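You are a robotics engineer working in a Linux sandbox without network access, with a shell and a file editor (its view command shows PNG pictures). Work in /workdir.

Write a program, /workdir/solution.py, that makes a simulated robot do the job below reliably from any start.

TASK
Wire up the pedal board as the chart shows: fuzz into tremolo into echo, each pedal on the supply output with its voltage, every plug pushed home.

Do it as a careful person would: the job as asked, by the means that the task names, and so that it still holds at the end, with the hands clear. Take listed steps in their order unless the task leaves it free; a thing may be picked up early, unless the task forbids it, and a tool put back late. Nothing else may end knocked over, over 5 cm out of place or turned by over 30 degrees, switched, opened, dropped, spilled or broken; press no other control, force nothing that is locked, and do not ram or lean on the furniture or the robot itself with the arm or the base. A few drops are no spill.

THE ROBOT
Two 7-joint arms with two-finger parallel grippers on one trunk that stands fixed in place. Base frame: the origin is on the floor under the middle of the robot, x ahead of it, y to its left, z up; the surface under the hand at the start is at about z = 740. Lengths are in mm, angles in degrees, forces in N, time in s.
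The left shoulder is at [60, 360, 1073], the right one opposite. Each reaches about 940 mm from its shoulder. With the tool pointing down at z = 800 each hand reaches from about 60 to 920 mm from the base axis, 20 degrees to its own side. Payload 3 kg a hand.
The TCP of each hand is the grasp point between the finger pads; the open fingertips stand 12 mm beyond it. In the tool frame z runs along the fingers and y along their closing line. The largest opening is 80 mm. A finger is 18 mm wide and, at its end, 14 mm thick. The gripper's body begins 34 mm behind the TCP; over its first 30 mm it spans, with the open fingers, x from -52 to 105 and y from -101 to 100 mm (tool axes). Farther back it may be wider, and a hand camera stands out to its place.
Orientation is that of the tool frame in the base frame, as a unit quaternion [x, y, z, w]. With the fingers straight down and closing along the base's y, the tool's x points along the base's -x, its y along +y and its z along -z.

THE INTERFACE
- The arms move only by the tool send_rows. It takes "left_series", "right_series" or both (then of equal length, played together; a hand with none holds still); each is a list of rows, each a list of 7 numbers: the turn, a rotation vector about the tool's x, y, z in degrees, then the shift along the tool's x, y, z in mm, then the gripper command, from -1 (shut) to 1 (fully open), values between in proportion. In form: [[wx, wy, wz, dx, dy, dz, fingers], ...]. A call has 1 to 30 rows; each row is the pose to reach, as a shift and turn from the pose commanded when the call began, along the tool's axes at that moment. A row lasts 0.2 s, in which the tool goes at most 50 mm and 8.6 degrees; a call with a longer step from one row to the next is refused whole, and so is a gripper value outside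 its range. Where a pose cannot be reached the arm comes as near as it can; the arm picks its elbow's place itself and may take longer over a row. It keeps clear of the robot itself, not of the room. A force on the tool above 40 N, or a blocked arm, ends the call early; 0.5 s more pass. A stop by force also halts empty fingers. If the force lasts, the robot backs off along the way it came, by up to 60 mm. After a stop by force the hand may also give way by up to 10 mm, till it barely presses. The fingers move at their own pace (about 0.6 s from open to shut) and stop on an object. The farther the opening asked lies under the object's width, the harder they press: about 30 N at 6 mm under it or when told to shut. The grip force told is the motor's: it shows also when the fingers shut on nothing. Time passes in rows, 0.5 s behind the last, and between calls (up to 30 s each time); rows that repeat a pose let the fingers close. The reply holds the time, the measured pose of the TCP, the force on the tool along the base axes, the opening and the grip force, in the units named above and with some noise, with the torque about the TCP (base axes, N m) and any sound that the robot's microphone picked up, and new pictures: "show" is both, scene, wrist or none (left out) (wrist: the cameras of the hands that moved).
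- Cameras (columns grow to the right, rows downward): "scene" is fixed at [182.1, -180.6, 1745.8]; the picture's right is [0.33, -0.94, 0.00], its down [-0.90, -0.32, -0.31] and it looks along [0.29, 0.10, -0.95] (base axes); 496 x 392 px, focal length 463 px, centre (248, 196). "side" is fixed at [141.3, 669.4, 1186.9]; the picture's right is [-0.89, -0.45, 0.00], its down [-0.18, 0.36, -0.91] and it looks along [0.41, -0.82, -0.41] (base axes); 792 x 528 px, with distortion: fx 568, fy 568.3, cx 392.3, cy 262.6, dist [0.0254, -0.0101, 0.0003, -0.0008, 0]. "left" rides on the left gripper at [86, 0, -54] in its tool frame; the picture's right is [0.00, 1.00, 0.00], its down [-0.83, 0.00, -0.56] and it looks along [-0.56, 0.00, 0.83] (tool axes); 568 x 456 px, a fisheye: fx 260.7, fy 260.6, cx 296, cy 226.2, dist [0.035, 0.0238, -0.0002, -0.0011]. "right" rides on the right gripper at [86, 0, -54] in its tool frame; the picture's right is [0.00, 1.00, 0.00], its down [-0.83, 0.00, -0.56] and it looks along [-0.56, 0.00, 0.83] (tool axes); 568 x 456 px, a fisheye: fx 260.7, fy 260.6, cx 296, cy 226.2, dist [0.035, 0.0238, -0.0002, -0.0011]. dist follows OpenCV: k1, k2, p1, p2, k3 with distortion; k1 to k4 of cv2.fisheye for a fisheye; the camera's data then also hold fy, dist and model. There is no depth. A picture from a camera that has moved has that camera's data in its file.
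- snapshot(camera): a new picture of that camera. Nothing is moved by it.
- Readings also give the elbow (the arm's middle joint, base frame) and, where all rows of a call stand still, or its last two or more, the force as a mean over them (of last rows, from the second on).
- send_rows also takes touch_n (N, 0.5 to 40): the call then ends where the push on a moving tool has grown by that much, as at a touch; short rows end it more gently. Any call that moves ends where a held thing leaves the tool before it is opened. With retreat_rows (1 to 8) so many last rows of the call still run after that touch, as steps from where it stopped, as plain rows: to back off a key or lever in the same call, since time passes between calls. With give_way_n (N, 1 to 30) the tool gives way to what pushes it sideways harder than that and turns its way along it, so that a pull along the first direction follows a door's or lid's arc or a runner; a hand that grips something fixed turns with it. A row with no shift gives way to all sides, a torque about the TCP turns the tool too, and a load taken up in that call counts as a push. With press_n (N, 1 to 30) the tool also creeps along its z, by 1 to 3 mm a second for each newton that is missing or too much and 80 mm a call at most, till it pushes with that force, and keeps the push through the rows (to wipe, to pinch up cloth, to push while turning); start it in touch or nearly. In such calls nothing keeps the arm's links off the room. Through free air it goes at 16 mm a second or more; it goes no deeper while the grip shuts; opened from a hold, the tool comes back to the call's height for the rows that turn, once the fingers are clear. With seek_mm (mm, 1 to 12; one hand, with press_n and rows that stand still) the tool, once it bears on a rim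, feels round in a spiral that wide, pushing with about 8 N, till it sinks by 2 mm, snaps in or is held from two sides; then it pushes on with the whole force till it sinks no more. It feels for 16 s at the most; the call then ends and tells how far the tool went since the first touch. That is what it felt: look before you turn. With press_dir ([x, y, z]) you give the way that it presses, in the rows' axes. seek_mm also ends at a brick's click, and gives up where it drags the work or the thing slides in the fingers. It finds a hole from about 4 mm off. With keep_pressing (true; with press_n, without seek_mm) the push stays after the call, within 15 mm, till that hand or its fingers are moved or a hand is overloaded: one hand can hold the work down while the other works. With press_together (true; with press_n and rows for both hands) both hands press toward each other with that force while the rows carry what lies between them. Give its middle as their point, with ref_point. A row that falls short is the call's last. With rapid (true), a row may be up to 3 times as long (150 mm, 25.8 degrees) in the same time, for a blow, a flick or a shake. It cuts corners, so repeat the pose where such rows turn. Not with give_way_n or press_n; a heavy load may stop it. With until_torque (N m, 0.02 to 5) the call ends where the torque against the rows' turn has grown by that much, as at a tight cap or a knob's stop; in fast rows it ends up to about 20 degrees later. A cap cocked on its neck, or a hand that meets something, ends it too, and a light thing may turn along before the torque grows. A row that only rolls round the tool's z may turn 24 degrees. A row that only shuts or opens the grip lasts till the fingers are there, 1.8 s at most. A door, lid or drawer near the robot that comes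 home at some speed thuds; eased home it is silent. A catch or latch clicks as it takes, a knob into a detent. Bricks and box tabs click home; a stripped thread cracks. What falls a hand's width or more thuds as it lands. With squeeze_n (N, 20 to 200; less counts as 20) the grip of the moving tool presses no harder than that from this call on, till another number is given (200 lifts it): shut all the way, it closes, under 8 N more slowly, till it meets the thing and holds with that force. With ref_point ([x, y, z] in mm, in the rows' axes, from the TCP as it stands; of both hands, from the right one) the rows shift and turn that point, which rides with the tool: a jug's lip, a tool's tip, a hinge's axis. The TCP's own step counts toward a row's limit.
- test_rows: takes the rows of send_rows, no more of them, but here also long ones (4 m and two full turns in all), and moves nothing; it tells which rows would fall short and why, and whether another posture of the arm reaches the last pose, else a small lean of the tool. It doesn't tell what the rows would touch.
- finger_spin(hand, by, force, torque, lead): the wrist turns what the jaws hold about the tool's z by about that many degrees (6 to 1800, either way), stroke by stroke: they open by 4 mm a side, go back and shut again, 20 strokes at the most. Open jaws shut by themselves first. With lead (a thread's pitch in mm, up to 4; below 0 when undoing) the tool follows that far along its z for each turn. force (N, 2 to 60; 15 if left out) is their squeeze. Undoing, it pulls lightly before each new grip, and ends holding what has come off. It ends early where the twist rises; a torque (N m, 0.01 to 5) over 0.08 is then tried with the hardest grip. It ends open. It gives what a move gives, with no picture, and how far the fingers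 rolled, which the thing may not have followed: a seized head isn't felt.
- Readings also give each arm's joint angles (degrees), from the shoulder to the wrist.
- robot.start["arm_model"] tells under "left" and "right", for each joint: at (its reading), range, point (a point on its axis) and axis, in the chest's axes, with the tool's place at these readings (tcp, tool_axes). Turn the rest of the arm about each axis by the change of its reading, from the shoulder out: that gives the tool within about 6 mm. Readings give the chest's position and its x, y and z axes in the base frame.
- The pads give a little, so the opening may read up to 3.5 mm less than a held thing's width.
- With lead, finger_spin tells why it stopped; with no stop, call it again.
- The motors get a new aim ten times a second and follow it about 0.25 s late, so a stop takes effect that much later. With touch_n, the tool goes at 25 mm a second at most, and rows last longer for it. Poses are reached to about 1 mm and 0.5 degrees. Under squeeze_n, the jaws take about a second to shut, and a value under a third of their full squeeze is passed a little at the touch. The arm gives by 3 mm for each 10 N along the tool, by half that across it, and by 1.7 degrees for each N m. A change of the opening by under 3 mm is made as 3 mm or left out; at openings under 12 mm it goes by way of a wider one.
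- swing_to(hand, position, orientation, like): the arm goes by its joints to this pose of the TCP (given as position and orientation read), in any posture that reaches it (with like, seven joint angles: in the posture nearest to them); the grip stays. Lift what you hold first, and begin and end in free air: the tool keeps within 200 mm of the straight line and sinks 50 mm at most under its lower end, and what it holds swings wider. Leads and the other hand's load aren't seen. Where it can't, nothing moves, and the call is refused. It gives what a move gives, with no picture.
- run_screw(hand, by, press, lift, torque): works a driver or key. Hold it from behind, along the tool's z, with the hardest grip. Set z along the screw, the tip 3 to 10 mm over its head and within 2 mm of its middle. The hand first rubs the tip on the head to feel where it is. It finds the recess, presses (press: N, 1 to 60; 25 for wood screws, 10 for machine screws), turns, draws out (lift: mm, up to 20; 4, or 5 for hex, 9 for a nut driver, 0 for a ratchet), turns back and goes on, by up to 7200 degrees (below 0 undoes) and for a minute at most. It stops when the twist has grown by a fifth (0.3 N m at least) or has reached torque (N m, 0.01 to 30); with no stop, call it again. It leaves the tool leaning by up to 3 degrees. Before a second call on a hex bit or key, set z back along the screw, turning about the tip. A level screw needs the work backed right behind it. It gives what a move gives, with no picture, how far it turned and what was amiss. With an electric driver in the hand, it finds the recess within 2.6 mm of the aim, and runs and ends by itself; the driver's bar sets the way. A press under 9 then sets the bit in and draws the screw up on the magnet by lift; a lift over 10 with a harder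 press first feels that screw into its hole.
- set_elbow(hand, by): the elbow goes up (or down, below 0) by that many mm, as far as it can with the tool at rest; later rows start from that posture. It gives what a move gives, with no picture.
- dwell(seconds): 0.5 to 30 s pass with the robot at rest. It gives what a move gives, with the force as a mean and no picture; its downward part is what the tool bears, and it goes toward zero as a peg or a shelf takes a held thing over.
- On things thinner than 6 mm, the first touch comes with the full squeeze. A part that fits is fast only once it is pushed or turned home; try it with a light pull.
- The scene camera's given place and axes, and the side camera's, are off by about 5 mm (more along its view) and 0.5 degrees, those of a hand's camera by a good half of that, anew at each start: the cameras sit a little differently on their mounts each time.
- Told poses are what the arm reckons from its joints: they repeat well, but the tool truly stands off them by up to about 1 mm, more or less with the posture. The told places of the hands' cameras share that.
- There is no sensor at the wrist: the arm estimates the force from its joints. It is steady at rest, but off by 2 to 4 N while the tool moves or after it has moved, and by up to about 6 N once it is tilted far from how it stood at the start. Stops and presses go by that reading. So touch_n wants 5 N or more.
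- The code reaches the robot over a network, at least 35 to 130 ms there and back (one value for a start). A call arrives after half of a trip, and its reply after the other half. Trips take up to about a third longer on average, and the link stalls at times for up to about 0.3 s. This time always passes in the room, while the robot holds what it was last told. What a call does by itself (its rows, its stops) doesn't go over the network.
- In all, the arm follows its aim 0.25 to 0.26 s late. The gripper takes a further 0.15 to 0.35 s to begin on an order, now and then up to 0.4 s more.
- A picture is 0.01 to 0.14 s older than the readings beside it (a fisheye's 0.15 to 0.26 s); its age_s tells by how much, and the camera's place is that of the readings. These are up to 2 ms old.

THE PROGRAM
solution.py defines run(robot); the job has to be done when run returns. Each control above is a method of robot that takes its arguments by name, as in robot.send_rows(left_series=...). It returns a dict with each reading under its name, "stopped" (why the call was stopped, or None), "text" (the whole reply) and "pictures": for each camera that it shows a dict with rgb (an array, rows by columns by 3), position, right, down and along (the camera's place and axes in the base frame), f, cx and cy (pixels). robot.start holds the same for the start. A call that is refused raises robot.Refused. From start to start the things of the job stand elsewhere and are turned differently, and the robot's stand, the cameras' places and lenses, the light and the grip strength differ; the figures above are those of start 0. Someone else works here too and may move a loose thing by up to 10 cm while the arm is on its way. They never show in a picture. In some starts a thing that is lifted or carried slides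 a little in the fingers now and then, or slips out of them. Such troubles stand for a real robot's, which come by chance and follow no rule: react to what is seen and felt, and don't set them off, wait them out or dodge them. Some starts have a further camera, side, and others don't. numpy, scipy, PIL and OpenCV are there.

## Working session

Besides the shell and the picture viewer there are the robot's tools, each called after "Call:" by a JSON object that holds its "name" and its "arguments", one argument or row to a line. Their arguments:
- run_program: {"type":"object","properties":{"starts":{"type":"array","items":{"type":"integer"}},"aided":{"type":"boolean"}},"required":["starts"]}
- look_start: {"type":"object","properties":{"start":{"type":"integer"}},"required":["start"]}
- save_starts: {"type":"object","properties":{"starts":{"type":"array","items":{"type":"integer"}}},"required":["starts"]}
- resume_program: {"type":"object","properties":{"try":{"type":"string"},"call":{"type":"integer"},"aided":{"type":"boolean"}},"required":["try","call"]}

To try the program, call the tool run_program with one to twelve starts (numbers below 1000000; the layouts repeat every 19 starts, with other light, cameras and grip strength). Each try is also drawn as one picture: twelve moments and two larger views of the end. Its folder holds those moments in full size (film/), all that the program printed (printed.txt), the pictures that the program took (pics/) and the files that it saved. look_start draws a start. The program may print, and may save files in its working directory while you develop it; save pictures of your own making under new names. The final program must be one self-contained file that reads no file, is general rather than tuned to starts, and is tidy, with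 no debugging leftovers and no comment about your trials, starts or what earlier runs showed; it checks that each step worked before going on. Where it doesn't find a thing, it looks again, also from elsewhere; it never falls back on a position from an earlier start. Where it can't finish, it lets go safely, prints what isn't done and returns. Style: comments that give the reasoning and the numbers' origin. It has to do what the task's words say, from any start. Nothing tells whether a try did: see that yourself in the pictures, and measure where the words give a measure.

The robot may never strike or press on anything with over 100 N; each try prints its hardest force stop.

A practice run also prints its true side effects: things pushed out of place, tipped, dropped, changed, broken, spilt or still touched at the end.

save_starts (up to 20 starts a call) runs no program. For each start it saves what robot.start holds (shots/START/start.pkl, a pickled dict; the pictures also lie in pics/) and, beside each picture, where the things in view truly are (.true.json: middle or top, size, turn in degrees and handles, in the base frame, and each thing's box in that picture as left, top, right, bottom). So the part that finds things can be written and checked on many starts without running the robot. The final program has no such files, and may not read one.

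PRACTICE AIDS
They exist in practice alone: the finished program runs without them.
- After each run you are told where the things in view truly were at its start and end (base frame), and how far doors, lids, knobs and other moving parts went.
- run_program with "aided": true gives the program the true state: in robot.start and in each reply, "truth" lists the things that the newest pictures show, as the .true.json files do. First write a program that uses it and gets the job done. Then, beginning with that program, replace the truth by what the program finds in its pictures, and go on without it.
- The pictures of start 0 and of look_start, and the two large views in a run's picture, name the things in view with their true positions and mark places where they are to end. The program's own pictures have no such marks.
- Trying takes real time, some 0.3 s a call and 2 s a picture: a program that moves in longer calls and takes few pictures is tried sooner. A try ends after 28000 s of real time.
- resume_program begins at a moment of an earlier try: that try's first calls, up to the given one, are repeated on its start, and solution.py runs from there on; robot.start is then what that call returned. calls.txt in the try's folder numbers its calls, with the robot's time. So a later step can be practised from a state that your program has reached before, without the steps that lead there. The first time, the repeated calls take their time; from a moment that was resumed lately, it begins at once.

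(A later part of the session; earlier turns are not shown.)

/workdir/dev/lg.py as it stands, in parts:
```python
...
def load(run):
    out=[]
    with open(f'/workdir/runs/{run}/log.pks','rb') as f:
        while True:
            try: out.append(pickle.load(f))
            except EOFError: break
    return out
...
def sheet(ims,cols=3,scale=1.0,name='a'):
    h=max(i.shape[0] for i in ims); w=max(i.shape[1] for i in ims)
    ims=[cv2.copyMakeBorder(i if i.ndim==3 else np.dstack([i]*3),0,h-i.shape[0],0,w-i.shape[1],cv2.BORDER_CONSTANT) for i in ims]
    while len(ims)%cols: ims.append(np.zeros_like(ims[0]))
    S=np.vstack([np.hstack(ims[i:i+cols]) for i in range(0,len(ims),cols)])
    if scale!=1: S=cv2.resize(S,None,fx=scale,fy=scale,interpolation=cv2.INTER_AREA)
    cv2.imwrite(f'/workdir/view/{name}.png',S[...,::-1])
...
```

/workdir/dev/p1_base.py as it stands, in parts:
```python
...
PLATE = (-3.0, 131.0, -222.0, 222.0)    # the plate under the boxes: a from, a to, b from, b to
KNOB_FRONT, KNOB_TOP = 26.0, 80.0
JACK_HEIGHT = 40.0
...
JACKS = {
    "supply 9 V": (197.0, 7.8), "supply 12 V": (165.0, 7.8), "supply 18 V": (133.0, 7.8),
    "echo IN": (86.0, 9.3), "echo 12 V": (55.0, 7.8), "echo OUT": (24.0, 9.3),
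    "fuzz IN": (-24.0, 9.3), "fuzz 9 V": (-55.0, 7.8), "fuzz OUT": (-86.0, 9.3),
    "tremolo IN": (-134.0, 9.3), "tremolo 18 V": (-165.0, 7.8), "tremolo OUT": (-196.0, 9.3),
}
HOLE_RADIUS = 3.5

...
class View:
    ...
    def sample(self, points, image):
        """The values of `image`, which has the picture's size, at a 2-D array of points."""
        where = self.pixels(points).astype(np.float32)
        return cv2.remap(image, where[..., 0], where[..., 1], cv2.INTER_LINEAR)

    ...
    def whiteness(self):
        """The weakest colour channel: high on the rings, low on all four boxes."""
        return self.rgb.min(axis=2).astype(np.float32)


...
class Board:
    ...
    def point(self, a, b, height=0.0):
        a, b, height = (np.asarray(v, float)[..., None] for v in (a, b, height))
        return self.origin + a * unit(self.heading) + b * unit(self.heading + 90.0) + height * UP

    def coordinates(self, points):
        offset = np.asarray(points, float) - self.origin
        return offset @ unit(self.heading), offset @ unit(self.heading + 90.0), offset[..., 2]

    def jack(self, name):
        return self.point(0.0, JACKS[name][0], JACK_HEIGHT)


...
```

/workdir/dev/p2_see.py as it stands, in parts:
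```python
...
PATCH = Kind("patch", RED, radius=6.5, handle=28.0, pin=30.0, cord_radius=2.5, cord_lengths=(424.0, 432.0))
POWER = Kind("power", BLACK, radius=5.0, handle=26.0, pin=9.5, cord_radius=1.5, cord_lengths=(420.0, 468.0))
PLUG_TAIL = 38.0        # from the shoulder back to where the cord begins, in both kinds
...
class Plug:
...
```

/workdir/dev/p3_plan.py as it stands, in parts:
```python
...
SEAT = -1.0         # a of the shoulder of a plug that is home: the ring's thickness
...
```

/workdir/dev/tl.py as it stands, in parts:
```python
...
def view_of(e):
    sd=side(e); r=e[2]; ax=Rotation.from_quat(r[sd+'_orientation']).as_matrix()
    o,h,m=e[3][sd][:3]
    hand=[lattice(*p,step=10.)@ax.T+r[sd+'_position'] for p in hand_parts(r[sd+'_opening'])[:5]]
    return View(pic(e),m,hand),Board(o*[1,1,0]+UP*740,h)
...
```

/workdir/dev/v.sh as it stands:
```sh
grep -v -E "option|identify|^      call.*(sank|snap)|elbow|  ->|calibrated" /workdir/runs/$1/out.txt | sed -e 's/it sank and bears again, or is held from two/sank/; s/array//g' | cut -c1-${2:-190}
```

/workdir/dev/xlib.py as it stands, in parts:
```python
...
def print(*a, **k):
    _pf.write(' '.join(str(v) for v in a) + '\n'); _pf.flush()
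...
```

View /workdir/view/a.png

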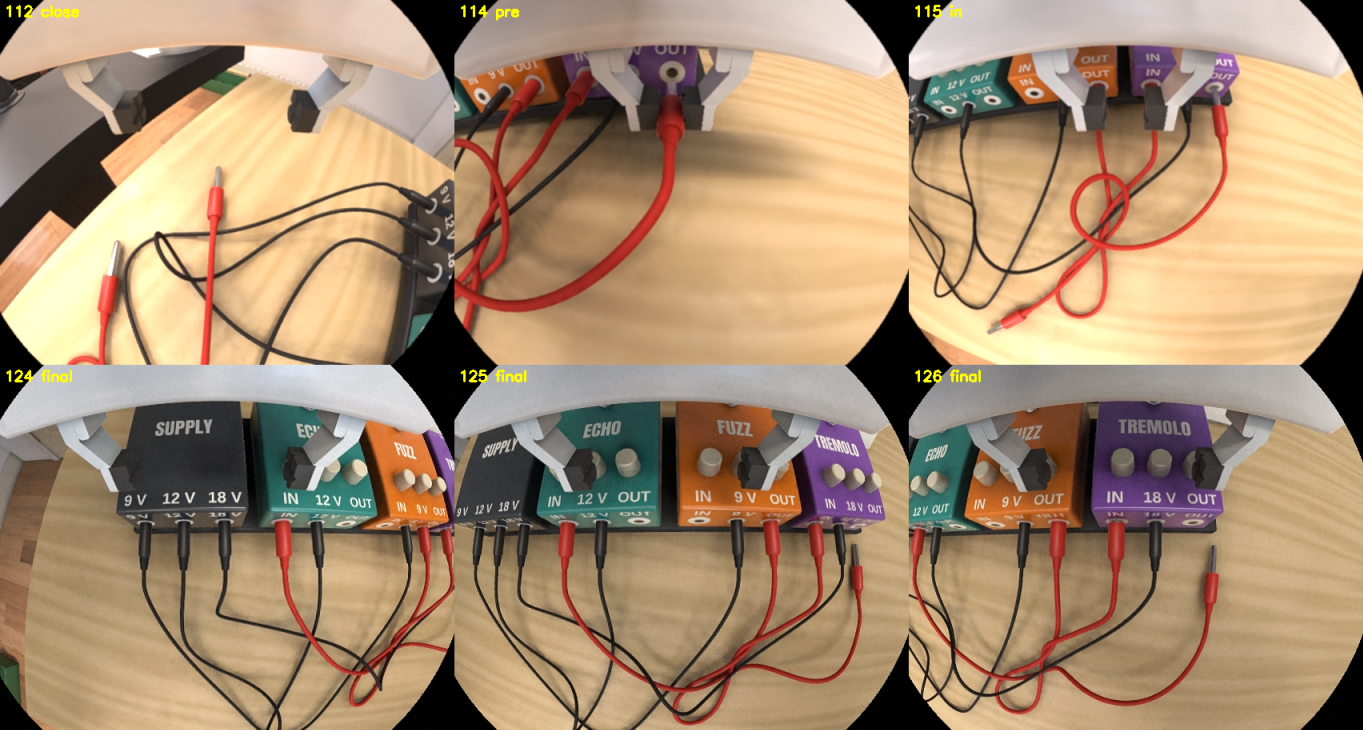

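```bash
cd /workdir; cat > dev/t3.py <<'E'
exec(open('/workdir/dev/tl.py').read())
KIND={j:(PATCH if JACKS[j][1]>9 else POWER) for j in JACKS}
ims=[];prof={PATCH:[],POWER:[]}
for run in ['011_start2','011_start3','011_start4','011_start5']:
    for e in load(run):
        if e[0]=='final':
            v,B=view_of(e); bc=B.coordinates(v.position)
            for j in e[3]['plugged']:
                b=JACKS[j][0]
                if abs(b-bc[1])<72:
                    A,C=np.meshgrid(np.arange(10,-70,-0.25),np.arange(15,-15,-0.25),indexing='ij')
                    im=v.sample(B.point(A,b+C,40),v.rgb); ims.append(im)
sheet(ims[:36],12,1.0)
print(bc)
E
python3 dev/t3.py
```

```text
(np.float64(-41.70717039904302), np.float64(-137.875912263512), array(195.6))
```

View /workdir/view/a.png

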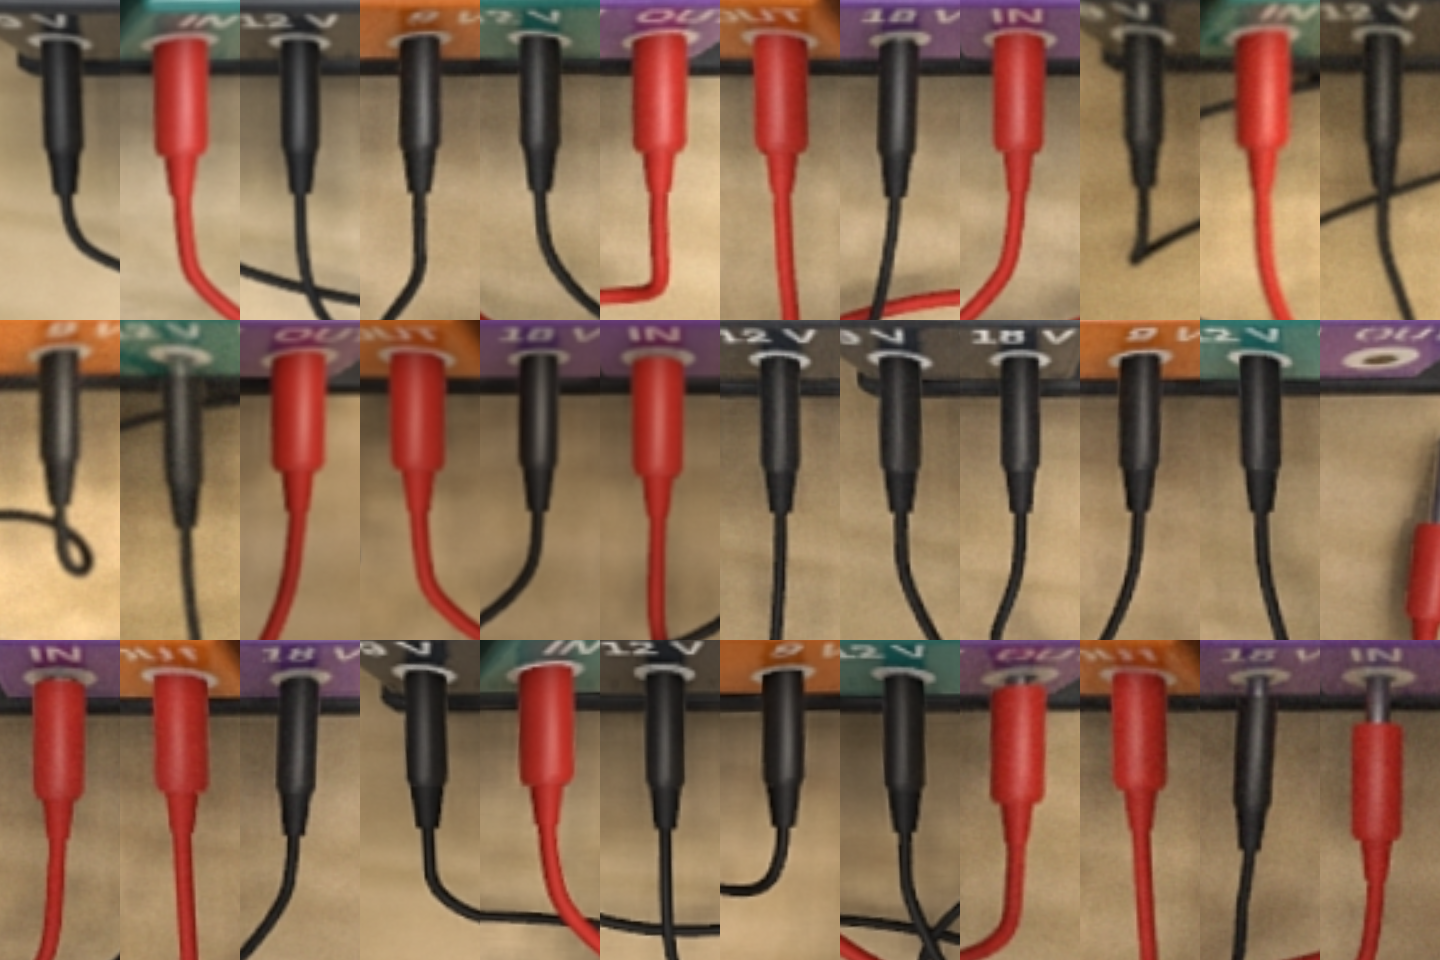

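```bash
cd /workdir; sh dev/v.sh 011_start3 | grep -A7 "plug in.*> echo 12 V"; sh dev/v.sh 011_start5 | grep -A9 -E "plug in.*> tremolo" | grep -v SURVEY; grep FINAL runs/011_start5/out.txt runs/011_start3/out.txt| sed 's/array//g'
```

```text
  MOVE 583 right plug in power (-115,-279,-80) -> echo 12 V cost 2.0 along -15.0 slant 0 lean 0.0 
    grasp short 0.7 width 8.5 force [-3.   1.3  3.6] [1.7 0.8 8.7] yaw 14 tilt 86
    pre [1.3 0.7 7.8] yaw 12 tilt 86 8.4 [ 0.   1.3 -1.1] [ 29.5  50.   12.3  86.8 -13.7  44.8  51.9]
    seek depth 9.1 off [-0.4  0.   0.2] sank 
      push -0.3 F 8.3  
      push -0.3 F 14.1  
      push -0.1 F 18.8  
      push 0.3 F 23.3  
  MOVE 404 right plug in patch (-153,210,92) -> tremolo IN cost 0.0 along -15.0 slant 0 lean 0.0 
    grasp short -0.2 width 11.7 force [-1.8 -0.2 -0.9] [-5.  -0.3  6.8] yaw -1 tilt 83
    pre [-5.8 -0.3  6.4] yaw -1 tilt 83 11.7 [ 0.6 -1.  -1. ] [ 38.9  28.3 -15.5 129.7  17.7  23.6   8.2]
    seek depth 16.0 off [-14.   -0.8   2.2] sank 
      push -3.1 F 13.0  
      push -1.9 F 16.7  
      push 2.1 F 10.3  
      push 3.7 F 13.8  
    RESULT tremolo IN False [-5.3 -3.1  0.1]
--
  MOVE 516 right plug in patch (-109,136,80) -> tremolo OUT cost 0.5 along -15.0 slant 15 lean 0.0 
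    grasp short 0.6 width 11.7 force [-0.9 -2.3 -2.7] [-6.9  0.3  7.6] yaw 0 tilt 91
    pre [-7.1 -0.4  7.5] yaw 0 tilt 91 11.5 [-0.5 -0.7 -1. ] [ 28.1  26.6 -12.2 131.9  14.2  22.5   1.9]
    seek depth 24.8 off [-5.2 -0.7 -0.1] sank 
      push -1.5 F 10.8  
      push 0.4 F 9.2  
      push 4.2 F 7.2  
      push 6.3 F 7.6  
    RESULT tremolo OUT False [ 0.3 -1.3  0.1]
--
  MOVE 690 right plug in power (-143,-400,-166) -> tremolo 18 V cost 0.0 along -15.0 slant 0 lean 0.0 
    grasp short -0.1 width 8.5 force [-0.7 -1.5  0.4] [ 1.2 -0.5  9. ] yaw -3 tilt 91
    pre [1.  0.1 9.4] yaw -3 tilt 91 8.5 [ 0.6 -2.2 -0.7] [  7.8  29.2   8.1 126.   -9.6  25.4  21.3]
    seek depth 12.4 off [ 2.9 -1.7  2.5] sank 
      push 2.8 F -2.5  
      push 2.8 F 3.6  
      push 2.9 F 12.5  
      push 4.6 F 12.1  
    RESULT tremolo 18 V False [-1.1 -1.8 -0.9]
runs/011_start5/out.txt:FINAL [('supply 9 V', ([ 0.1, -1.1,  0.1])), ('supply 12 V', ([-0.6, -1.1,  0.1])), ('supply 18 V', ([ 0.7, -1.3,  1.1])), ('echo IN', ([ 0.8, -0.9,  0.1]))]
runs/011_start5/out.txt:FINAL [('echo 12 V', ([-0.5, -1.3,  0.1])), ('fuzz 9 V', ([ 0.6, -0.5,  0.1]))]
runs/011_start5/out.txt:FINAL [('tremolo 18 V', ([-4.3,  0.6, -0.9])), ('tremolo OUT', ([-2.4, -0.1,  0.1])), ('tremolo IN', ([-12.1,  -0.5,   0.1])), ('fuzz OUT', ([ 0.5, -1.1,  0.1]))]
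runs/011_start3/out.txt:FINAL [('supply 9 V', ([ 0.6,  0.8, -0. ])), ('supply 12 V', ([ 1.1,  0.8, -0. ])), ('supply 18 V', ([ 0.4,  1.6, -0. ])), ('echo IN', ([ 0.7,  1.3, -0. ]))]
runs/011_start3/out.txt:FINAL [('echo 12 V', ([-4.6,  1. , -2. ])), ('fuzz 9 V', ([ 0.8,  1.1, -0. ]))]
runs/011_start3/out.txt:FINAL [('tremolo IN', ([-0.6,  1.6, -0. ])), ('tremolo 18 V', ([ 1.1,  1.8, -0. ])), ('fuzz OUT', ([ 0.8,  0.8, -0. ])), ('tremolo OUT', ([ 1.1,  1.5, -0. ]))]
```

```bash
cd /workdir; grep -B6 -A2 "did not arrive" runs/011_start0/out.txt | cut -c1-200; cat >> dev/p2_see.py <<'E'


def plug_in_jack(view, board, jack, kind):
    """The plug that sticks in a jack, as seen from above, and its gap to home; None if there is
    none. The gap is taken between the back of its handle and the plate's lower edge in the same
    picture, both dark against the wood, so that errors of the board's pose drop out."""
    per_mm, middle = 4.0, JACKS[jack][0]
    green = view.rgb[..., 1].astype(np.float32)
    a, b = np.meshgrid(np.arange(-25.0, 15.0, 1 / per_mm), middle + np.arange(-30.0, 31.0), indexing="ij")
    darkening = -ndimage.gaussian_filter1d(view.sample(board.point(a, b, PLATE_UNDERSIDE), green), 3.0, axis=0, order=1)
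    profile = np.median(darkening, axis=1)
    first = np.argmax(profile > 0.6 * profile.max())    # the first strong edge: behind it lie the boxes' own
    face = a[first + profile[first:first + 8].argmax(), 0] - PLATE[0]

    along, across = np.meshgrid(np.arange(-PLUG_TAIL - 4.0, -12.0, 1 / per_mm), np.arange(-9.0, 9.1, 1 / per_mm), indexing="ij")
    radius = np.interp(along, [-PLUG_TAIL - 0.1, -PLUG_TAIL, -kind.handle - 0.1, -kind.handle],
                       [kind.cord_radius, 2.8, 3.8, kind.radius])
    outline = cv2.GaussianBlur((abs(across) > radius).astype(np.float32), (0, 0), 0.6 * per_mm)
    shoulders, offsets = face + np.arange(-kind.pin, 3.0, 1 / per_mm), np.arange(-5.0, 5.1, 1 / per_mm)
    a, b = np.meshgrid(shoulders[0] + along[0, 0] + np.arange(len(shoulders) + len(along) - 1) / per_mm,
                       middle + np.arange(-14.0, 14.1, 1 / per_mm), indexing="ij")
    match = cv2.matchTemplate(view.sample(board.point(a, b, JACK_HEIGHT), green), outline, cv2.TM_CCOEFF_NORMED)
    row, column = np.unravel_index(match.argmax(), match.shape)
    if match[row, column] < 0.6:
        return None
    plug = Plug(kind, board.point(shoulders[row], middle + offsets[column], JACK_HEIGHT), board.heading, match[row, column])
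    return plug, face + SEAT - shoulders[row]
E
sed -i 's/^KNOB_FRONT, KNOB_TOP/PLATE_UNDERSIDE = 8.0\nKNOB_FRONT, KNOB_TOP/; s/^HOLE_RADIUS = 3.5/HOLE_RADIUS = 3.5\nSEAT = -1.0     # a of the front of a handle that is home: the ring'"'"'s thickness/' dev/p1_base.py; sed -i '/^SEAT = -1.0/d' dev/p3_plan.py
cat > dev/t4.py <<'E'
exec(open('/workdir/dev/tl.py').read())
KIND={j:(PATCH if JACKS[j][1]>9 else POWER) for j in JACKS}
rows=[]
for run in sys.argv[1:]:
    for e in load(run):
        if e[0] in('final','in'):
            v,B=view_of(e); bc=B.coordinates(v.position); T=e[2]['truth']
            tb=[t for t in T if t['name']=='pedal board']
            for j in JACKS:
                b=JACKS[j][0]
                if abs(b-bc[1])<75:
                    r=plug_in_jack(v,B,j,KIND[j])
                    t=[t for t in T if 'plug' in t['name'] and np.linalg.norm(np.array(t['centre'])-B.jack(j))<24]
                    if bool(t)!=bool(r): print('MISMATCH',run,e[1],j,bool(t),r and (round(r[0].score,2),r[1]))
                    elif r: rows.append((KIND[j] is PATCH,bc[0],b-bc[1],r[0].score,r[1],B.coordinates(r[0].shoulder)[0]))
                    if r and t and abs(r[1])>1.5: print(run,e[1],j,np.round(rows[-1],2))
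R=np.array(rows,float)
for k in (0,1):
    S=R[(R[:,0]==k)&(R[:,4]<2)]; print(k,len(S),'score',S[:,3].min().round(2),'gap',S[:,4].mean().round(2),S[:,4].std().round(2),'shoulder',S[:,5].mean().round(2),S[:,5].std().round(2),'fit vs cam a',np.polyfit(S[:,1],S[:,4],1)*100)
E
python3 dev/t4.py 011_start{2,3,4,5,0}
```

```text
right calibrated [546.7  -6.4 740.1] 4.3 [ 7.8  3.2 22.4 -0.6  3.   0.4] 12
  identify patch 4 of 4 cost 39 traces 4
  identify power 5 of 6 cost 137 traces 5
SURVEY 79 pic 24 board [546.9  -6.4] 4.4 a (-45,250,90) (-85,249,90) | o (-242,-343,-167) (-249,-304,-168) | a (-155,248,87) (-195,248,89) | o (-76,149,81) -? | o (-192,-421,170) (-184,-382,170) extra
    option patch (-85,249,90) fuzz OUT 3.9 plug in 1.1
    option patch (-45,250,90) tremolo IN 4.1 lay aside 3.3
  TROUBLE the right hand did not arrive: out of reach
  identify patch 4 of 4 cost 8 traces 0
  identify power 6 of 6 cost 78 traces 6
MISMATCH 011_start2 96 tremolo OUT False (np.float32(0.62), np.float64(15.0))
011_start2 119 supply 9 V [  0.  -89.2  21.2   0.8   4.5  -3.5]
011_start2 267 supply 9 V [  0.  -89.4  53.1   0.9   3.5  -3.5]
011_start2 267 supply 12 V [  0.  -89.4  21.1   0.8   5.   -4.2]
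011_start2 267 echo IN [  1.  -89.4 -57.9   0.8   5.5  -5. ]
011_start2 302 tremolo 18 V [  0.  -45.2  -1.6   0.9   3.   -2. ]
011_start2 334 supply 9 V [  0.  -67.4  72.7   0.9   2.2  -1. ]
011_start2 334 supply 12 V [  0.  -67.4  40.7   0.9   4.   -3.2]
011_start2 334 supply 18 V [  0.  -67.4   8.7   0.8   3.5  -2.8]
011_start2 334 echo IN [  1.  -67.4 -38.3   0.8   2.8  -1.8]
011_start2 334 echo 12 V [  0.  -67.4 -69.3   0.9   3.5  -3. ]
011_start2 337 supply 18 V [  0.  -41.8  -9.9   0.9   2.   -2.2]
011_start2 337 echo IN [  1.  -41.8 -57.    0.9   2.   -2. ]
011_start2 340 echo 12 V [  0.  -45.2  52.6   0.9   1.8  -1. ]
011_start2 340 fuzz 9 V [  0.  -45.2 -57.4   0.9   3.2  -2.8]
011_start2 341 tremolo 18 V [  0.  -46.3 -27.1   0.9   3.2  -2.5]
011_start3 58 supply 9 V [  0.  -46.4  -0.4   0.9  -2.    3. ]
011_start3 110 fuzz 9 V [  0.  -46.9  -0.3   0.8  -2.    3. ]
011_start3 141 fuzz 9 V [  0.  -47.5  30.6   0.8  -1.8   3. ]
011_start3 141 fuzz OUT [  1.  -47.5  -0.4   0.9   2.2  -1. ]
011_start3 175 fuzz OUT [  1.  -66.3  34.7   0.8   4.5  -3.5]
011_start3 175 tremolo IN [  1.  -66.3 -13.3   0.9   3.   -2.2]
011_start3 207 supply 12 V [   0.  -113.1   73.5    0.8    8.5   -7. ]
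011_start3 237 echo 12 V [  0.  -65.4  16.1   0.8  -3.8 -12.2]
011_start3 269 tremolo IN [  1.  -47.   62.2   0.9   4.5  -3.2]
011_start3 269 tremolo OUT [  1.  -47.    0.2   0.9   1.8  -0.5]
011_start3 301 echo 12 V [  0.  -82.7   4.2   0.8  -3.8 -14.2]
011_start3 352 fuzz OUT [  1.  -85.1  48.7   0.8   4.5  -2.5]
011_start3 352 tremolo IN [  1.  -85.1   0.7   0.8  14.5 -12.2]
011_start3 352 tremolo 18 V [  0.  -85.1 -30.3   0.8   4.8  -2.2]
011_start3 352 tremolo OUT [  1.  -85.1 -61.3   0.8   4.5  -2. ]
011_start3 376 supply 18 V [   0.  -116.3   70.8    0.7    3.    -1.8]
011_start3 376 echo IN [   1.  -116.3   23.8    0.8   29.   -20.2]
011_start3 376 echo 12 V [   0.  -116.3   -7.2    0.8   -3.8  -17.8]
011_start3 379 supply 9 V [  0.  -46.4  56.7   0.9   1.8   0. ]
011_start3 379 echo IN [  1.  -46.4 -54.3   0.8   7.   -5.2]
MISMATCH 011_start3 380 echo 12 V True None
011_start3 383 fuzz OUT [  1.  -45.9  54.    0.8   3.5  -2.5]
011_start3 383 tremolo IN [  1.  -45.9   6.    0.9   3.5  -2.5]
011_start3 383 tremolo 18 V [  0.  -45.9 -25.    0.9   2.   -1.2]
011_start4 52 fuzz OUT [  1.  -44.4  -1.3   0.8   2.8  -1.8]
011_start4 82 fuzz OUT [  1.  -47.5  49.4   0.8   3.2  -2.2]
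011_start4 82 tremolo IN [  1.  -47.5   1.4   0.9   3.   -2. ]
011_start4 238 tremolo IN [  1.  -46.9  33.3   0.9   3.   -1. ]
011_start4 238 tremolo 18 V [  0.  -46.9   2.3   0.9   3.   -1. ]
011_start4 277 supply 9 V [  0.  -47.8  65.2   0.7   8.5   5.8]
011_start4 334 fuzz 9 V [   0.  -104.5   60.3    0.7   -3.8   -7.8]
MISMATCH 011_start4 334 fuzz OUT True None
011_start4 334 tremolo IN [   1.  -104.5  -18.7    0.7   -3.8  -17.8]
MISMATCH 011_start4 334 tremolo 18 V True None
011_start4 364 supply 18 V [  0.  -47.5  49.3   0.9   2.2  -1.5]
011_start4 364 echo IN [  1.  -47.5   2.3   0.9   1.8  -0.8]
011_start4 365 supply 9 V [  0.  -47.2  58.4   0.9   2.2  -1.2]
011_start4 365 supply 12 V [  0.  -47.2  26.4   0.9   1.8  -1.2]
011_start4 365 echo IN [  1.  -47.2 -52.6   0.9   1.8  -1.2]
011_start4 366 echo 12 V [  0.  -48.   55.7   0.9   2.8  -2. ]
011_start4 366 fuzz 9 V [  0.  -48.  -54.3   0.9   3.   -2. ]
011_start4 367 fuzz OUT [  1.  -47.1  55.9   0.9   2.2  -1.2]
011_start4 367 tremolo IN [  1.  -47.1   7.9   0.9   3.2  -2.2]
011_start4 367 tremolo 18 V [  0.  -47.1 -23.1   0.9   3.   -2. ]
011_start5 75 supply 9 V [  0.  -79.1  31.1   0.9   3.   -1.8]
011_start5 145 fuzz 9 V [  0.  -41.5  28.6   0.9   2.   -1.2]
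011_start5 188 fuzz OUT [  1.  -42.6  46.6   0.9   2.2   4.8]
011_start5 188 tremolo IN [  1.  -42.6  -1.4   0.9  13.2  -5.5]
011_start5 240 tremolo IN [  1.  -42.8  59.4   0.9  13.8 -10.2]
011_start5 240 tremolo OUT [  1.  -42.8  -2.6   0.9   4.5  -0.8]
011_start5 264 echo 12 V [  0.  -42.4  -2.8   0.9   2.8  -2. ]
011_start5 289 supply 9 V [  0.  -62.2  44.9   0.9   2.8  -1.5]
011_start5 289 supply 12 V [  0.  -62.2  12.9   0.9   3.   -2. ]
011_start5 289 echo IN [  1.  -62.2 -66.1   0.8   2.5  -1.5]
011_start5 318 tremolo IN [  1.  -41.5  29.1   0.9  13.2  -9. ]
011_start5 318 tremolo 18 V [  0.  -41.5  -1.9   0.9   6.5  -2. ]
011_start5 318 tremolo OUT [  1.  -41.5 -32.9   0.9   4.5   0.5]
011_start5 352 supply 9 V [  0.  -42.2  61.5   0.9   2.8  -1.5]
011_start5 352 supply 12 V [  0.  -42.2  29.5   0.9   2.5  -2. ]
011_start5 355 supply 9 V [  0.  -47.2  54.9   0.9   2.    0.2]
011_start5 355 supply 12 V [  0.  -47.2  22.9   0.9   2.    0.2]
011_start5 355 supply 18 V [  0.  -47.2  -9.1   0.9   1.8   0.5]
011_start5 355 echo IN [  1.  -47.2 -56.1   0.9   1.8   0.8]
011_start5 356 echo 12 V [  0.  -44.9  52.1   0.9   3.2  -1.5]
011_start5 356 fuzz 9 V [  0.  -44.9 -57.9   0.9   2.   -0.2]
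011_start5 359 tremolo IN [  1.  -41.7   3.9   0.9  13.2 -12. ]
011_start5 359 tremolo 18 V [  0.  -41.7 -27.1   0.9   7.2  -6. ]
011_start5 359 tremolo OUT [  1.  -41.7 -58.1   0.9   4.5  -3.2]
011_start0 107 fuzz OUT [  1.  -45.2  47.3   0.8   5.8  -5.2]
011_start0 246 supply 9 V [  0.  -63.6  17.1   0.9   1.8  -0.8]
011_start0 274 echo IN [  1.  -44.5  -0.1   0.8  12.  -11.5]
011_start0 300 tremolo OUT [  1.  -44.7  -0.3   0.9   2.8  -0.5]
011_start0 353 supply 12 V [  0.  -44.6  -1.1   0.9   2.2  -0.5]
011_start0 437 supply 9 V [  0.  -45.2  55.5   0.9   1.8  -1.2]
011_start0 437 supply 12 V [  0.  -45.2  23.5   0.9   2.   -2.2]
011_start0 438 fuzz 9 V [  0.  -44.1 -56.    0.9   2.2  -2. ]
011_start0 439 tremolo OUT [  1.  -44.3 -56.7   0.9   2.5  -2.5]
0 34 score 0.72 gap 0.33 1.83 shoulder -1.37 4.61 fit vs cam a [  7.8 441.7]
1 33 score 0.66 gap 0.89 1.06 shoulder -1.27 4.18 fit vs cam a [  7.6 455.8]
```

```bash
cd /workdir; python3 - <<'E'
s=open('dev/p2_see.py').read()
s=s[:s.index("def plug_in_jack")]+'''def plug_in_jack(view, board, jack, kind):
    """The plug that sticks in a jack, as seen from above, and its gap to home; None if there is
    none. The gap is taken between the back of its handle and the plate's lower edge in the same
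    picture, both dark against the wood, so that errors of the board's pose drop out."""
    step, middle = 0.25, JACKS[jack][0]
    green = view.rgb[..., 1].astype(np.float32)

    def darkness(a, across, height):
        seen = view.sample(board.point(a[:, None], middle + across, height), green)
        wood = np.percentile(seen[a < -15.0], 75.0)
        return np.clip((0.8 - seen / wood) / 0.3, 0.0, 1.0).astype(np.float32)

    a = np.arange(-22.0, 12.0, step)
    dark = np.median(darkness(a, np.arange(-24.0, 25.0), PLATE_UNDERSIDE), axis=1) > 0.5
    face = a[np.argmax(ndimage.minimum_filter1d(dark, 9))] - 1.0 - PLATE[0]

    along, across = np.arange(-PLUG_TAIL - 5.0, -14.0, step), np.arange(-8.0, 8.1, step)
    radius = np.interp(along, [-PLUG_TAIL - 0.1, -PLUG_TAIL, -kind.handle - 0.1, -kind.handle],
                       [kind.cord_radius, 2.8, 3.8, kind.radius])
    outline = cv2.GaussianBlur((abs(across) < radius[:, None]).astype(np.float32), (0, 0), 1.5)
    a, b = face + np.arange(along[0] - kind.pin + 2.0, along[-1] + 3.0, step), np.arange(-13.0, 13.1, step)
    match = cv2.matchTemplate(darkness(a, b, JACK_HEIGHT), outline, cv2.TM_CCOEFF_NORMED)
    row, column = np.unravel_index(match.argmax(), match.shape)
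    if match[row, column] < 0.7:
        return None
    shoulder = a[row] - along[0]
    plug = Plug(kind, board.point(shoulder, middle + b[column] - across[0], JACK_HEIGHT), board.heading, match[row, column])
    return plug, face + SEAT - shoulder
'''
open('dev/p2_see.py','w').write(s)
E
cat > dev/t4.py <<'E'
exec(open('/workdir/dev/tl.py').read())
KIND={j:(PATCH if JACKS[j][1]>9 else POWER) for j in JACKS}
rows=[];ims=[]
for run in sys.argv[1:]:
    for e in load(run):
        if e[0] in('final','in'):
            v,B=view_of(e); bc=B.coordinates(v.position); T=e[2]['truth']
            for j in JACKS:
                b=JACKS[j][0]
                if abs(b-bc[1])<65 and bc[0]>-52:
                    r=plug_in_jack(v,B,j,KIND[j])
                    t=[t for t in T if 'plug' in t['name'] and np.linalg.norm(np.array(t['centre'])-B.jack(j))<24]
                    bad=False
                    if bool(t)!=bool(r): print('MISMATCH',run,e[1],j,bool(t),r and (round(r[0].score,2),r[1])); bad=True
                    elif r:
                        sh=B.coordinates(r[0].shoulder)[0]; rows.append((KIND[j] is PATCH,bc[0],b-bc[1],r[0].score,r[1],sh,r[1]+sh-SEAT))
                        if abs(r[1])>2: print(run[4:],e[1],j,np.round(rows[-1][2:],1),end='; '); bad=True
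                    if bad:
                        A,C=np.meshgrid(np.arange(10,-70,-1/3),np.arange(15,-15,-1/3),indexing='ij'); ims.append(v.sample(B.point(A,b+C,40),v.rgb))
R=np.array(rows,float); print()
for k in (0,1):
    S=R[(R[:,0]==k)&(R[:,4]<3)]; print(k,len(S),'score',S[:,3].min().round(2),'gap',S[:,4].mean().round(2),S[:,4].std().round(2),'shoulder',S[:,5].mean().round(2),S[:,5].std().round(2),'face',S[:,6].mean().round(2),S[:,6].std().round(2))
if ims: sheet(ims[:42],14)
E
python3 dev/t4.py 011_start{2,3,4,5,0}
```

```text
start2 302 tremolo 18 V [-1.6  0.9  2.2 -2.   1.3]; start2 337 supply 18 V [-9.9  1.  -2.2 -2.3 -3.5]; start2 340 fuzz 9 V [-57.3   0.9   3.8  -3.5   1.3]; start2 341 tremolo 18 V [-27.1   0.9   2.8  -2.5   1.3]; start3 110 fuzz 9 V [-0.3  0.8 -2.5  2.7  1.2]; start3 141 fuzz 9 V [30.6  0.8  5.2 -4.3  2. ]; start3 141 fuzz OUT [ -0.4   0.8  -3.8  -7.8 -10.5]; start3 269 tremolo IN [62.2  0.9  2.8 -2.5  1.2]; start3 269 tremolo OUT [ 0.2  0.9 -2.2 -0.2 -1.5]; start3 379 supply 12 V [24.7  0.8  3.5 -2.5  2. ]; start3 379 echo IN [-54.3   0.8  -3.8  -8.  -10.7]; start3 383 tremolo IN [ 6.   0.9  2.2 -1.8  1.5]; start4 82 fuzz OUT [49.4  0.9  2.5 -2.   1.5]; start4 82 tremolo IN [ 1.4  0.9 -2.8 -2.  -3.8]; start4 214 supply 12 V [-1.5  1.  -3.8 -0.2 -3. ]; start4 238 tremolo IN [33.3  0.9  2.8 -1.3  2.5]; start4 366 fuzz 9 V [-54.3   0.9   2.2  -1.7   1.5]; start4 367 tremolo IN [ 7.9  0.9  2.8 -2.   1.7]; start4 367 tremolo 18 V [-23.1   0.9  -2.8  -1.8  -3.5]; start5 188 tremolo IN [-1.4  1.  12.2 -5.5  7.7]; start5 240 tremolo IN [ 59.4   0.9  13.  -10.    4. ]; start5 240 tremolo OUT [-2.6  0.9  3.8 -0.8  4. ]; start5 318 tremolo IN [29.1  0.9 13.  -8.7  5.3]; start5 318 tremolo 18 V [-1.9  0.9  6.  -2.   5. ]; start5 318 tremolo OUT [-32.9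   0.9   3.8   0.5   5.2]; start5 355 supply 18 V [-9.1  1.  -3.   0.5 -1.5]; start5 356 echo 12 V [52.1  0.9  3.  -1.7  2.3]; start5 356 fuzz 9 V [-57.9   0.9   2.2  -0.8   2.5]; start5 359 tremolo IN [  3.9   0.9  13.  -11.7   2.3]; start5 359 tremolo 18 V [-27.1   0.9   6.2  -5.3   2. ]; start5 359 tremolo OUT [-58.1   0.9   4.2  -3.2   2. ]; start0 107 fuzz OUT [47.3  0.9  5.2 -5.   1.2]; start0 274 echo IN [ -0.1   0.8   9.8 -11.3  -0.5]; 
0 47 score 0.8 gap 0.6 1.54 shoulder -0.88 1.21 face 0.72 1.64
1 46 score 0.76 gap 0.43 1.43 shoulder -0.71 1.98 face 0.72 2.76
```

```bash
cd /workdir; python3 - <<'E'
s=open('dev/p2_see.py').read()
s=s[:s.index("def plug_in_jack")]+'''def plug_in_jack(view, board, jack, kind):
    """The plug that sticks in a jack, as seen from above, and its gap to home; None if there is
    none. The gap is taken between the back of its handle and the jack's ring in the same
    picture, so that errors of the board's pose drop out."""
    step, (middle, ring_radius) = 0.25, JACKS[jack]

    def strip(image, a, across):
        return view.sample(board.point(a[:, None], middle + across, JACK_HEIGHT), image)

    # From above, the ring is a thin white line on both sides of the plug.
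    a, beside = np.arange(-12.0, 18.0, step), np.linspace(kind.radius + 0.7, ring_radius, 5)
    white = strip(view.whiteness(), a, np.r_[-beside, beside]).mean(1)
    peaks = white[12:-12] - np.maximum(white[:-24], white[24:])
    face = a[12:-12][peaks.argmax()]

    along, across = np.arange(-PLUG_TAIL - 5.0, -14.0, step), np.arange(-8.0, 8.1, step)
    radius = np.interp(along, [-PLUG_TAIL + 1.4, -PLUG_TAIL + 1.5, -kind.handle - 0.1, -kind.handle],
                       [kind.cord_radius, 2.8, 3.8, kind.radius])
    outline = cv2.GaussianBlur((abs(across) < radius[:, None]).astype(np.float32), (0, 0), 1.5)
    a, b = face + np.arange(along[0] - kind.pin + 1.0, along[-1] + 3.0, step), np.arange(-13.0, 13.1, step)
    green = strip(view.rgb[..., 1].astype(np.float32), a, b)        # both kinds are dark in green
    darkness = np.clip((0.8 - green / np.percentile(green, 75.0)) / 0.3, 0.0, 1.0).astype(np.float32)
    match = cv2.matchTemplate(darkness, outline, cv2.TM_CCOEFF_NORMED)
    row, column = np.unravel_index(match.argmax(), match.shape)
    if match[row, column] < 0.7:
        return None
    shoulder = a[row] - along[0]
    plug = Plug(kind, board.point(shoulder, middle + b[column] - across[0], JACK_HEIGHT), board.heading, match[row, column])
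    return plug, face + SEAT - shoulder
'''
open('dev/p2_see.py','w').write(s)
E
sed -i '/^PLATE_UNDERSIDE/d' dev/p1_base.py; python3 dev/t4.py 011_start{2,3,4,5,0}
```

```text
start2 96 fuzz OUT [46.1  0.9 11.5 -0.2 12.3]; start2 96 tremolo IN [-1.9  0.9 11.2  0.2 12.5]; start2 157 fuzz 9 V [-2.4  1.   5.8 -1.2  5.5]; start2 157 fuzz OUT [-33.4   0.9   6.2  -1.3   6. ]; start2 183 echo IN [-2.2  0.9 11.5  0.3 12.8]; start2 210 tremolo IN [59.3  0.9 11.8  0.8 13.5]; start2 241 echo 12 V [-2.6  0.8  7.5  3.3 11.8]; start2 302 tremolo IN [29.4  0.9 11.  -0.2 11.8]; start2 302 tremolo 18 V [-1.6  0.7  7.5  3.5 12. ]; start2 302 tremolo OUT [-32.6   0.9  11.   -0.3  11.7]; start2 337 supply 12 V [22.1  0.9  5.8 -2.   4.7]; start2 337 echo IN [-56.9   0.9  11.   -1.8  10.2]; start2 340 echo 12 V [52.7  0.8  7.5  3.  11.5]; MISMATCH 011_start2 340 fuzz 9 V True None
start2 341 tremolo 18 V [-27.1   0.9   2.2  -3.    0.3]; start3 58 supply 9 V [-0.4  0.9  5.8 -0.2  6.5]; start3 110 fuzz 9 V [-0.3  0.8  5.8  0.2  7. ]; start3 141 fuzz 9 V [30.6  0.8  5.2 -5.2  1. ]; start3 269 tremolo IN [62.2  0.9  3.2 -3.   1.2]; start3 269 tremolo OUT [ 0.2  0.9 12.2 -0.5 12.7]; start3 379 supply 12 V [24.7  0.8  7.5 -1.5  7. ]; start3 379 echo IN [-54.3   0.9   7.5  -1.    7.5]; start3 380 echo 12 V [54.2  0.9  6.  -5.5  1.5]; start3 380 fuzz 9 V [-55.8   0.8   7.5   4.7  13.2]; start3 383 tremolo 18 V [-25.    0.7   7.5   4.   12.5]; start3 383 tremolo OUT [-56.    0.9  12.   -0.8  12.2]; start4 117 supply 9 V [ 2.1  1.   6.2 -0.5  6.7]; start4 158 fuzz 9 V [ 0.6  1.   6.2 -1.5  5.7]; start4 238 tremolo 18 V [ 2.3  0.8  7.5  4.7 13.2]; start4 277 supply 12 V [33.2  1.   7.2 -1.7  6.5]; start4 365 supply 12 V [26.4  1.   6.2 -1.8  5.5]; start4 365 supply 18 V [-5.6  0.8  7.5  3.2 11.7]; start4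 367 tremolo IN [ 7.9  0.9 13.5 -2.3 12.2]; start4 367 tremolo 18 V [-23.1   0.8   7.5   3.7  12.2]; start5 119 fuzz 9 V [-3.   0.9  6.2 -0.7  6.5]; start5 188 tremolo IN [-1.4  1.  12.  -5.5  7.5]; start5 214 echo IN [-2.7  0.9 10.8 -0.5 11.2]; start5 240 tremolo IN [ 59.4   0.9  12.  -10.2   2.8]; start5 240 tremolo OUT [-2.6  0.9  3.2 -0.8  3.5]; start5 264 echo IN [28.2  0.9 10.8 -0.3 11.5]; start5 264 echo 12 V [-2.8  0.8  7.5  3.  11.5]; start5 318 tremolo IN [29.1  0.9 11.8 -9.   3.7]; start5 318 tremolo 18 V [-1.9  1.   6.  -2.8  4.2]; start5 318 tremolo OUT [-32.9   0.9   3.8   0.2   5. ]; start5 352 supply 12 V [29.5  0.9  7.5 -2.5  6. ]; start5 352 supply 18 V [-2.5  0.8  7.5  3.2 11.7]; start5 352 echo IN [-49.5   0.9  11.2  -0.7  11.5]; start5 355 supply 12 V [22.9  0.9  7.  -0.8  7.2]; start5 355 supply 18 V [-9.1  0.8  7.5  5.7 14.2]; start5 355 echo IN [-56.1   0.9   2.2   0.8   4. ]; start5 356 echo 12 V [52.1  0.9  2.2 -2.   1.2]; start5 359 tremolo IN [  3.9   0.9  12.2 -12.    1.2]; MISMATCH 011_start5 359 tremolo 18 V True None
start5 359 tremolo OUT [-58.1   0.9  14.8  -3.7  12. ]; start0 107 fuzz OUT [47.3  0.9  4.  -5.  -0. ]; start0 224 fuzz 9 V [-1.4  0.8  7.  -1.5  6.5]; start0 274 echo IN [ -0.1   0.8  10.2 -11.3  -0. ]; start0 437 supply 12 V [23.5  0.9  5.2 -1.8  4.5]; start0 438 fuzz 9 V [-56.    0.9   7.5   0.8   9.3]; start0 439 tremolo OUT [-56.7   0.9  10.8  -2.8   9. ]; 
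0 22 score 0.85 gap 1.17 0.53 shoulder -1.47 0.98 face 0.7 0.81
1 29 score 0.78 gap 0.48 1.01 shoulder -0.57 1.41 face 0.91 1.41
```

View /workdir/view/a.png

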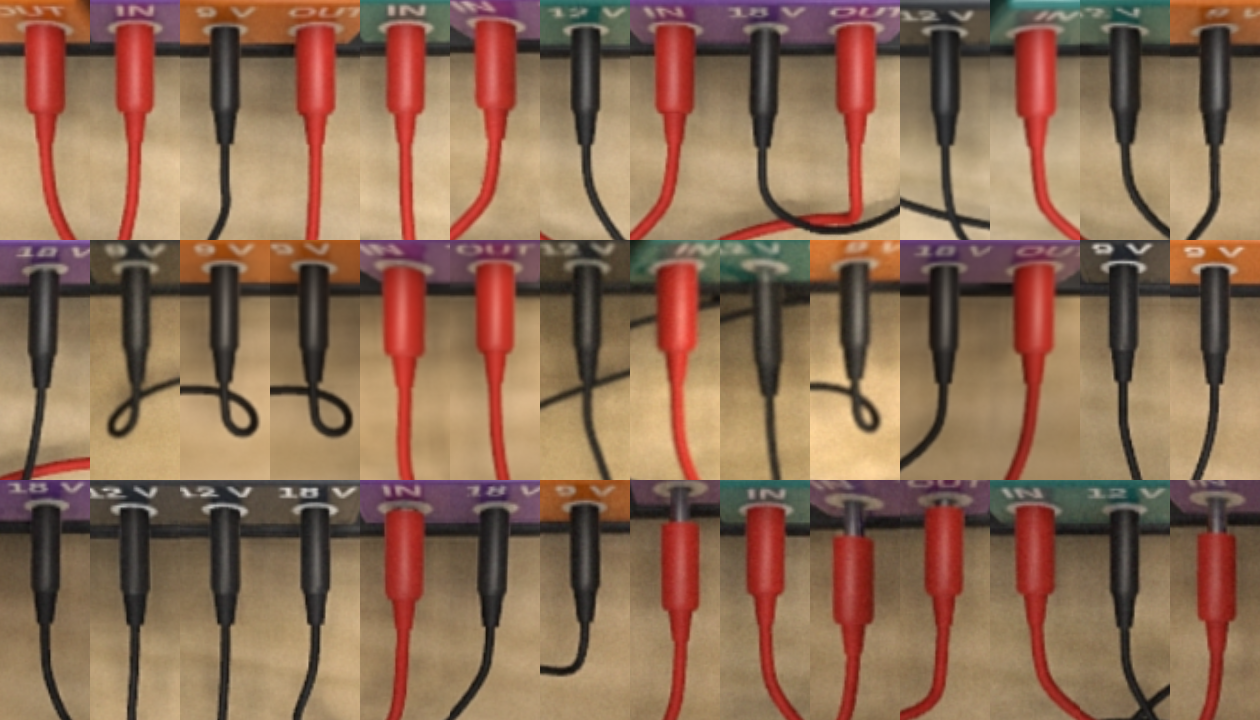

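```bash
cd /workdir; python3 - <<'E'
s=open('dev/p2_see.py').read()
s=s.replace('''    # From above, the ring is a thin white line on both sides of the plug.
    a, beside = np.arange(-12.0, 18.0, step), np.linspace(kind.radius + 0.7, ring_radius, 5)
    white = strip(view.whiteness(), a, np.r_[-beside, beside]).mean(1)
    peaks = white[12:-12] - np.maximum(white[:-24], white[24:])
    face = a[12:-12][peaks.argmax()]
''','''    # From above, the ring is a thin white line on both sides of the plug; the label comes after it.
    a, beside = np.arange(-9.0, 15.0, step), np.linspace(kind.radius + 0.7, ring_radius, 5)
    white = strip(view.whiteness(), a, np.r_[-beside, beside]).mean(1)
    peaks = white[12:-12] - np.maximum(white[:-24], white[24:])
    first = np.argmax(peaks > 0.3 * peaks.max())
    face = a[12 + first + peaks[first:first + 10].argmax()]
''').replace("along[-1] + 3.0, step)","along[-1] + 2.0, step)").replace("return plug, face + SEAT - shoulder","return plug, face - 2.0 - shoulder")
open('dev/p2_see.py','w').write(s)
E
sed -i 's/r\[1\]+sh-SEAT/r[1]+sh+2/; s/abs(r\[1\])>2/abs(r[1])>1.6/' dev/t4.py; python3 dev/t4.py 011_start{2,3,4,5,0}
```

```text
start2 210 tremolo OUT [-2.7  0.9 -1.8  1.8  2. ]; start3 141 fuzz 9 V [30.6  0.8  4.2 -5.2  1. ]; start3 269 tremolo IN [62.2  0.9  2.2 -3.   1.2]; start3 379 supply 12 V [24.7  0.8  2.8 -3.7  1. ]; start3 380 echo 12 V [54.2  0.9  5.  -5.5  1.5]; start5 188 tremolo IN [-1.4  1.  11.  -5.5  7.5]; start5 240 tremolo IN [ 59.4   0.9  11.  -10.2   2.8]; start5 240 tremolo OUT [-2.6  0.9  2.2 -0.8  3.5]; start5 318 tremolo IN [29.1  0.9 10.8 -9.   3.7]; start5 318 tremolo 18 V [-1.9  1.   5.  -2.8  4.2]; start5 318 tremolo OUT [-32.9   0.9   2.8   0.2   5. ]; start5 359 tremolo IN [  3.9   0.9  11.2 -12.    1.2];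 start5 359 tremolo 18 V [-27.1   0.9   5.2  -6.3   1. ]; start5 359 tremolo OUT [-58.1   0.9   2.8  -3.7   1. ]; start0 64 fuzz OUT [-0.4  0.8 -2.2  0.5  0.2]; start0 107 fuzz OUT [47.3  0.9  3.  -5.  -0. ]; start0 107 tremolo IN [-0.7  1.  -1.8 -0.3 -0. ]; start0 274 echo IN [ -0.1   0.8   9.2 -11.3  -0. ]; start0 437 echo IN [-55.5   0.8  -2.2   0.   -0.2]; 
0 49 score 0.8 gap 0.19 0.76 shoulder -1.59 1.02 face 0.6 0.78
1 49 score 0.78 gap -0.34 1.23 shoulder -0.74 1.34 face 0.92 1.35
```

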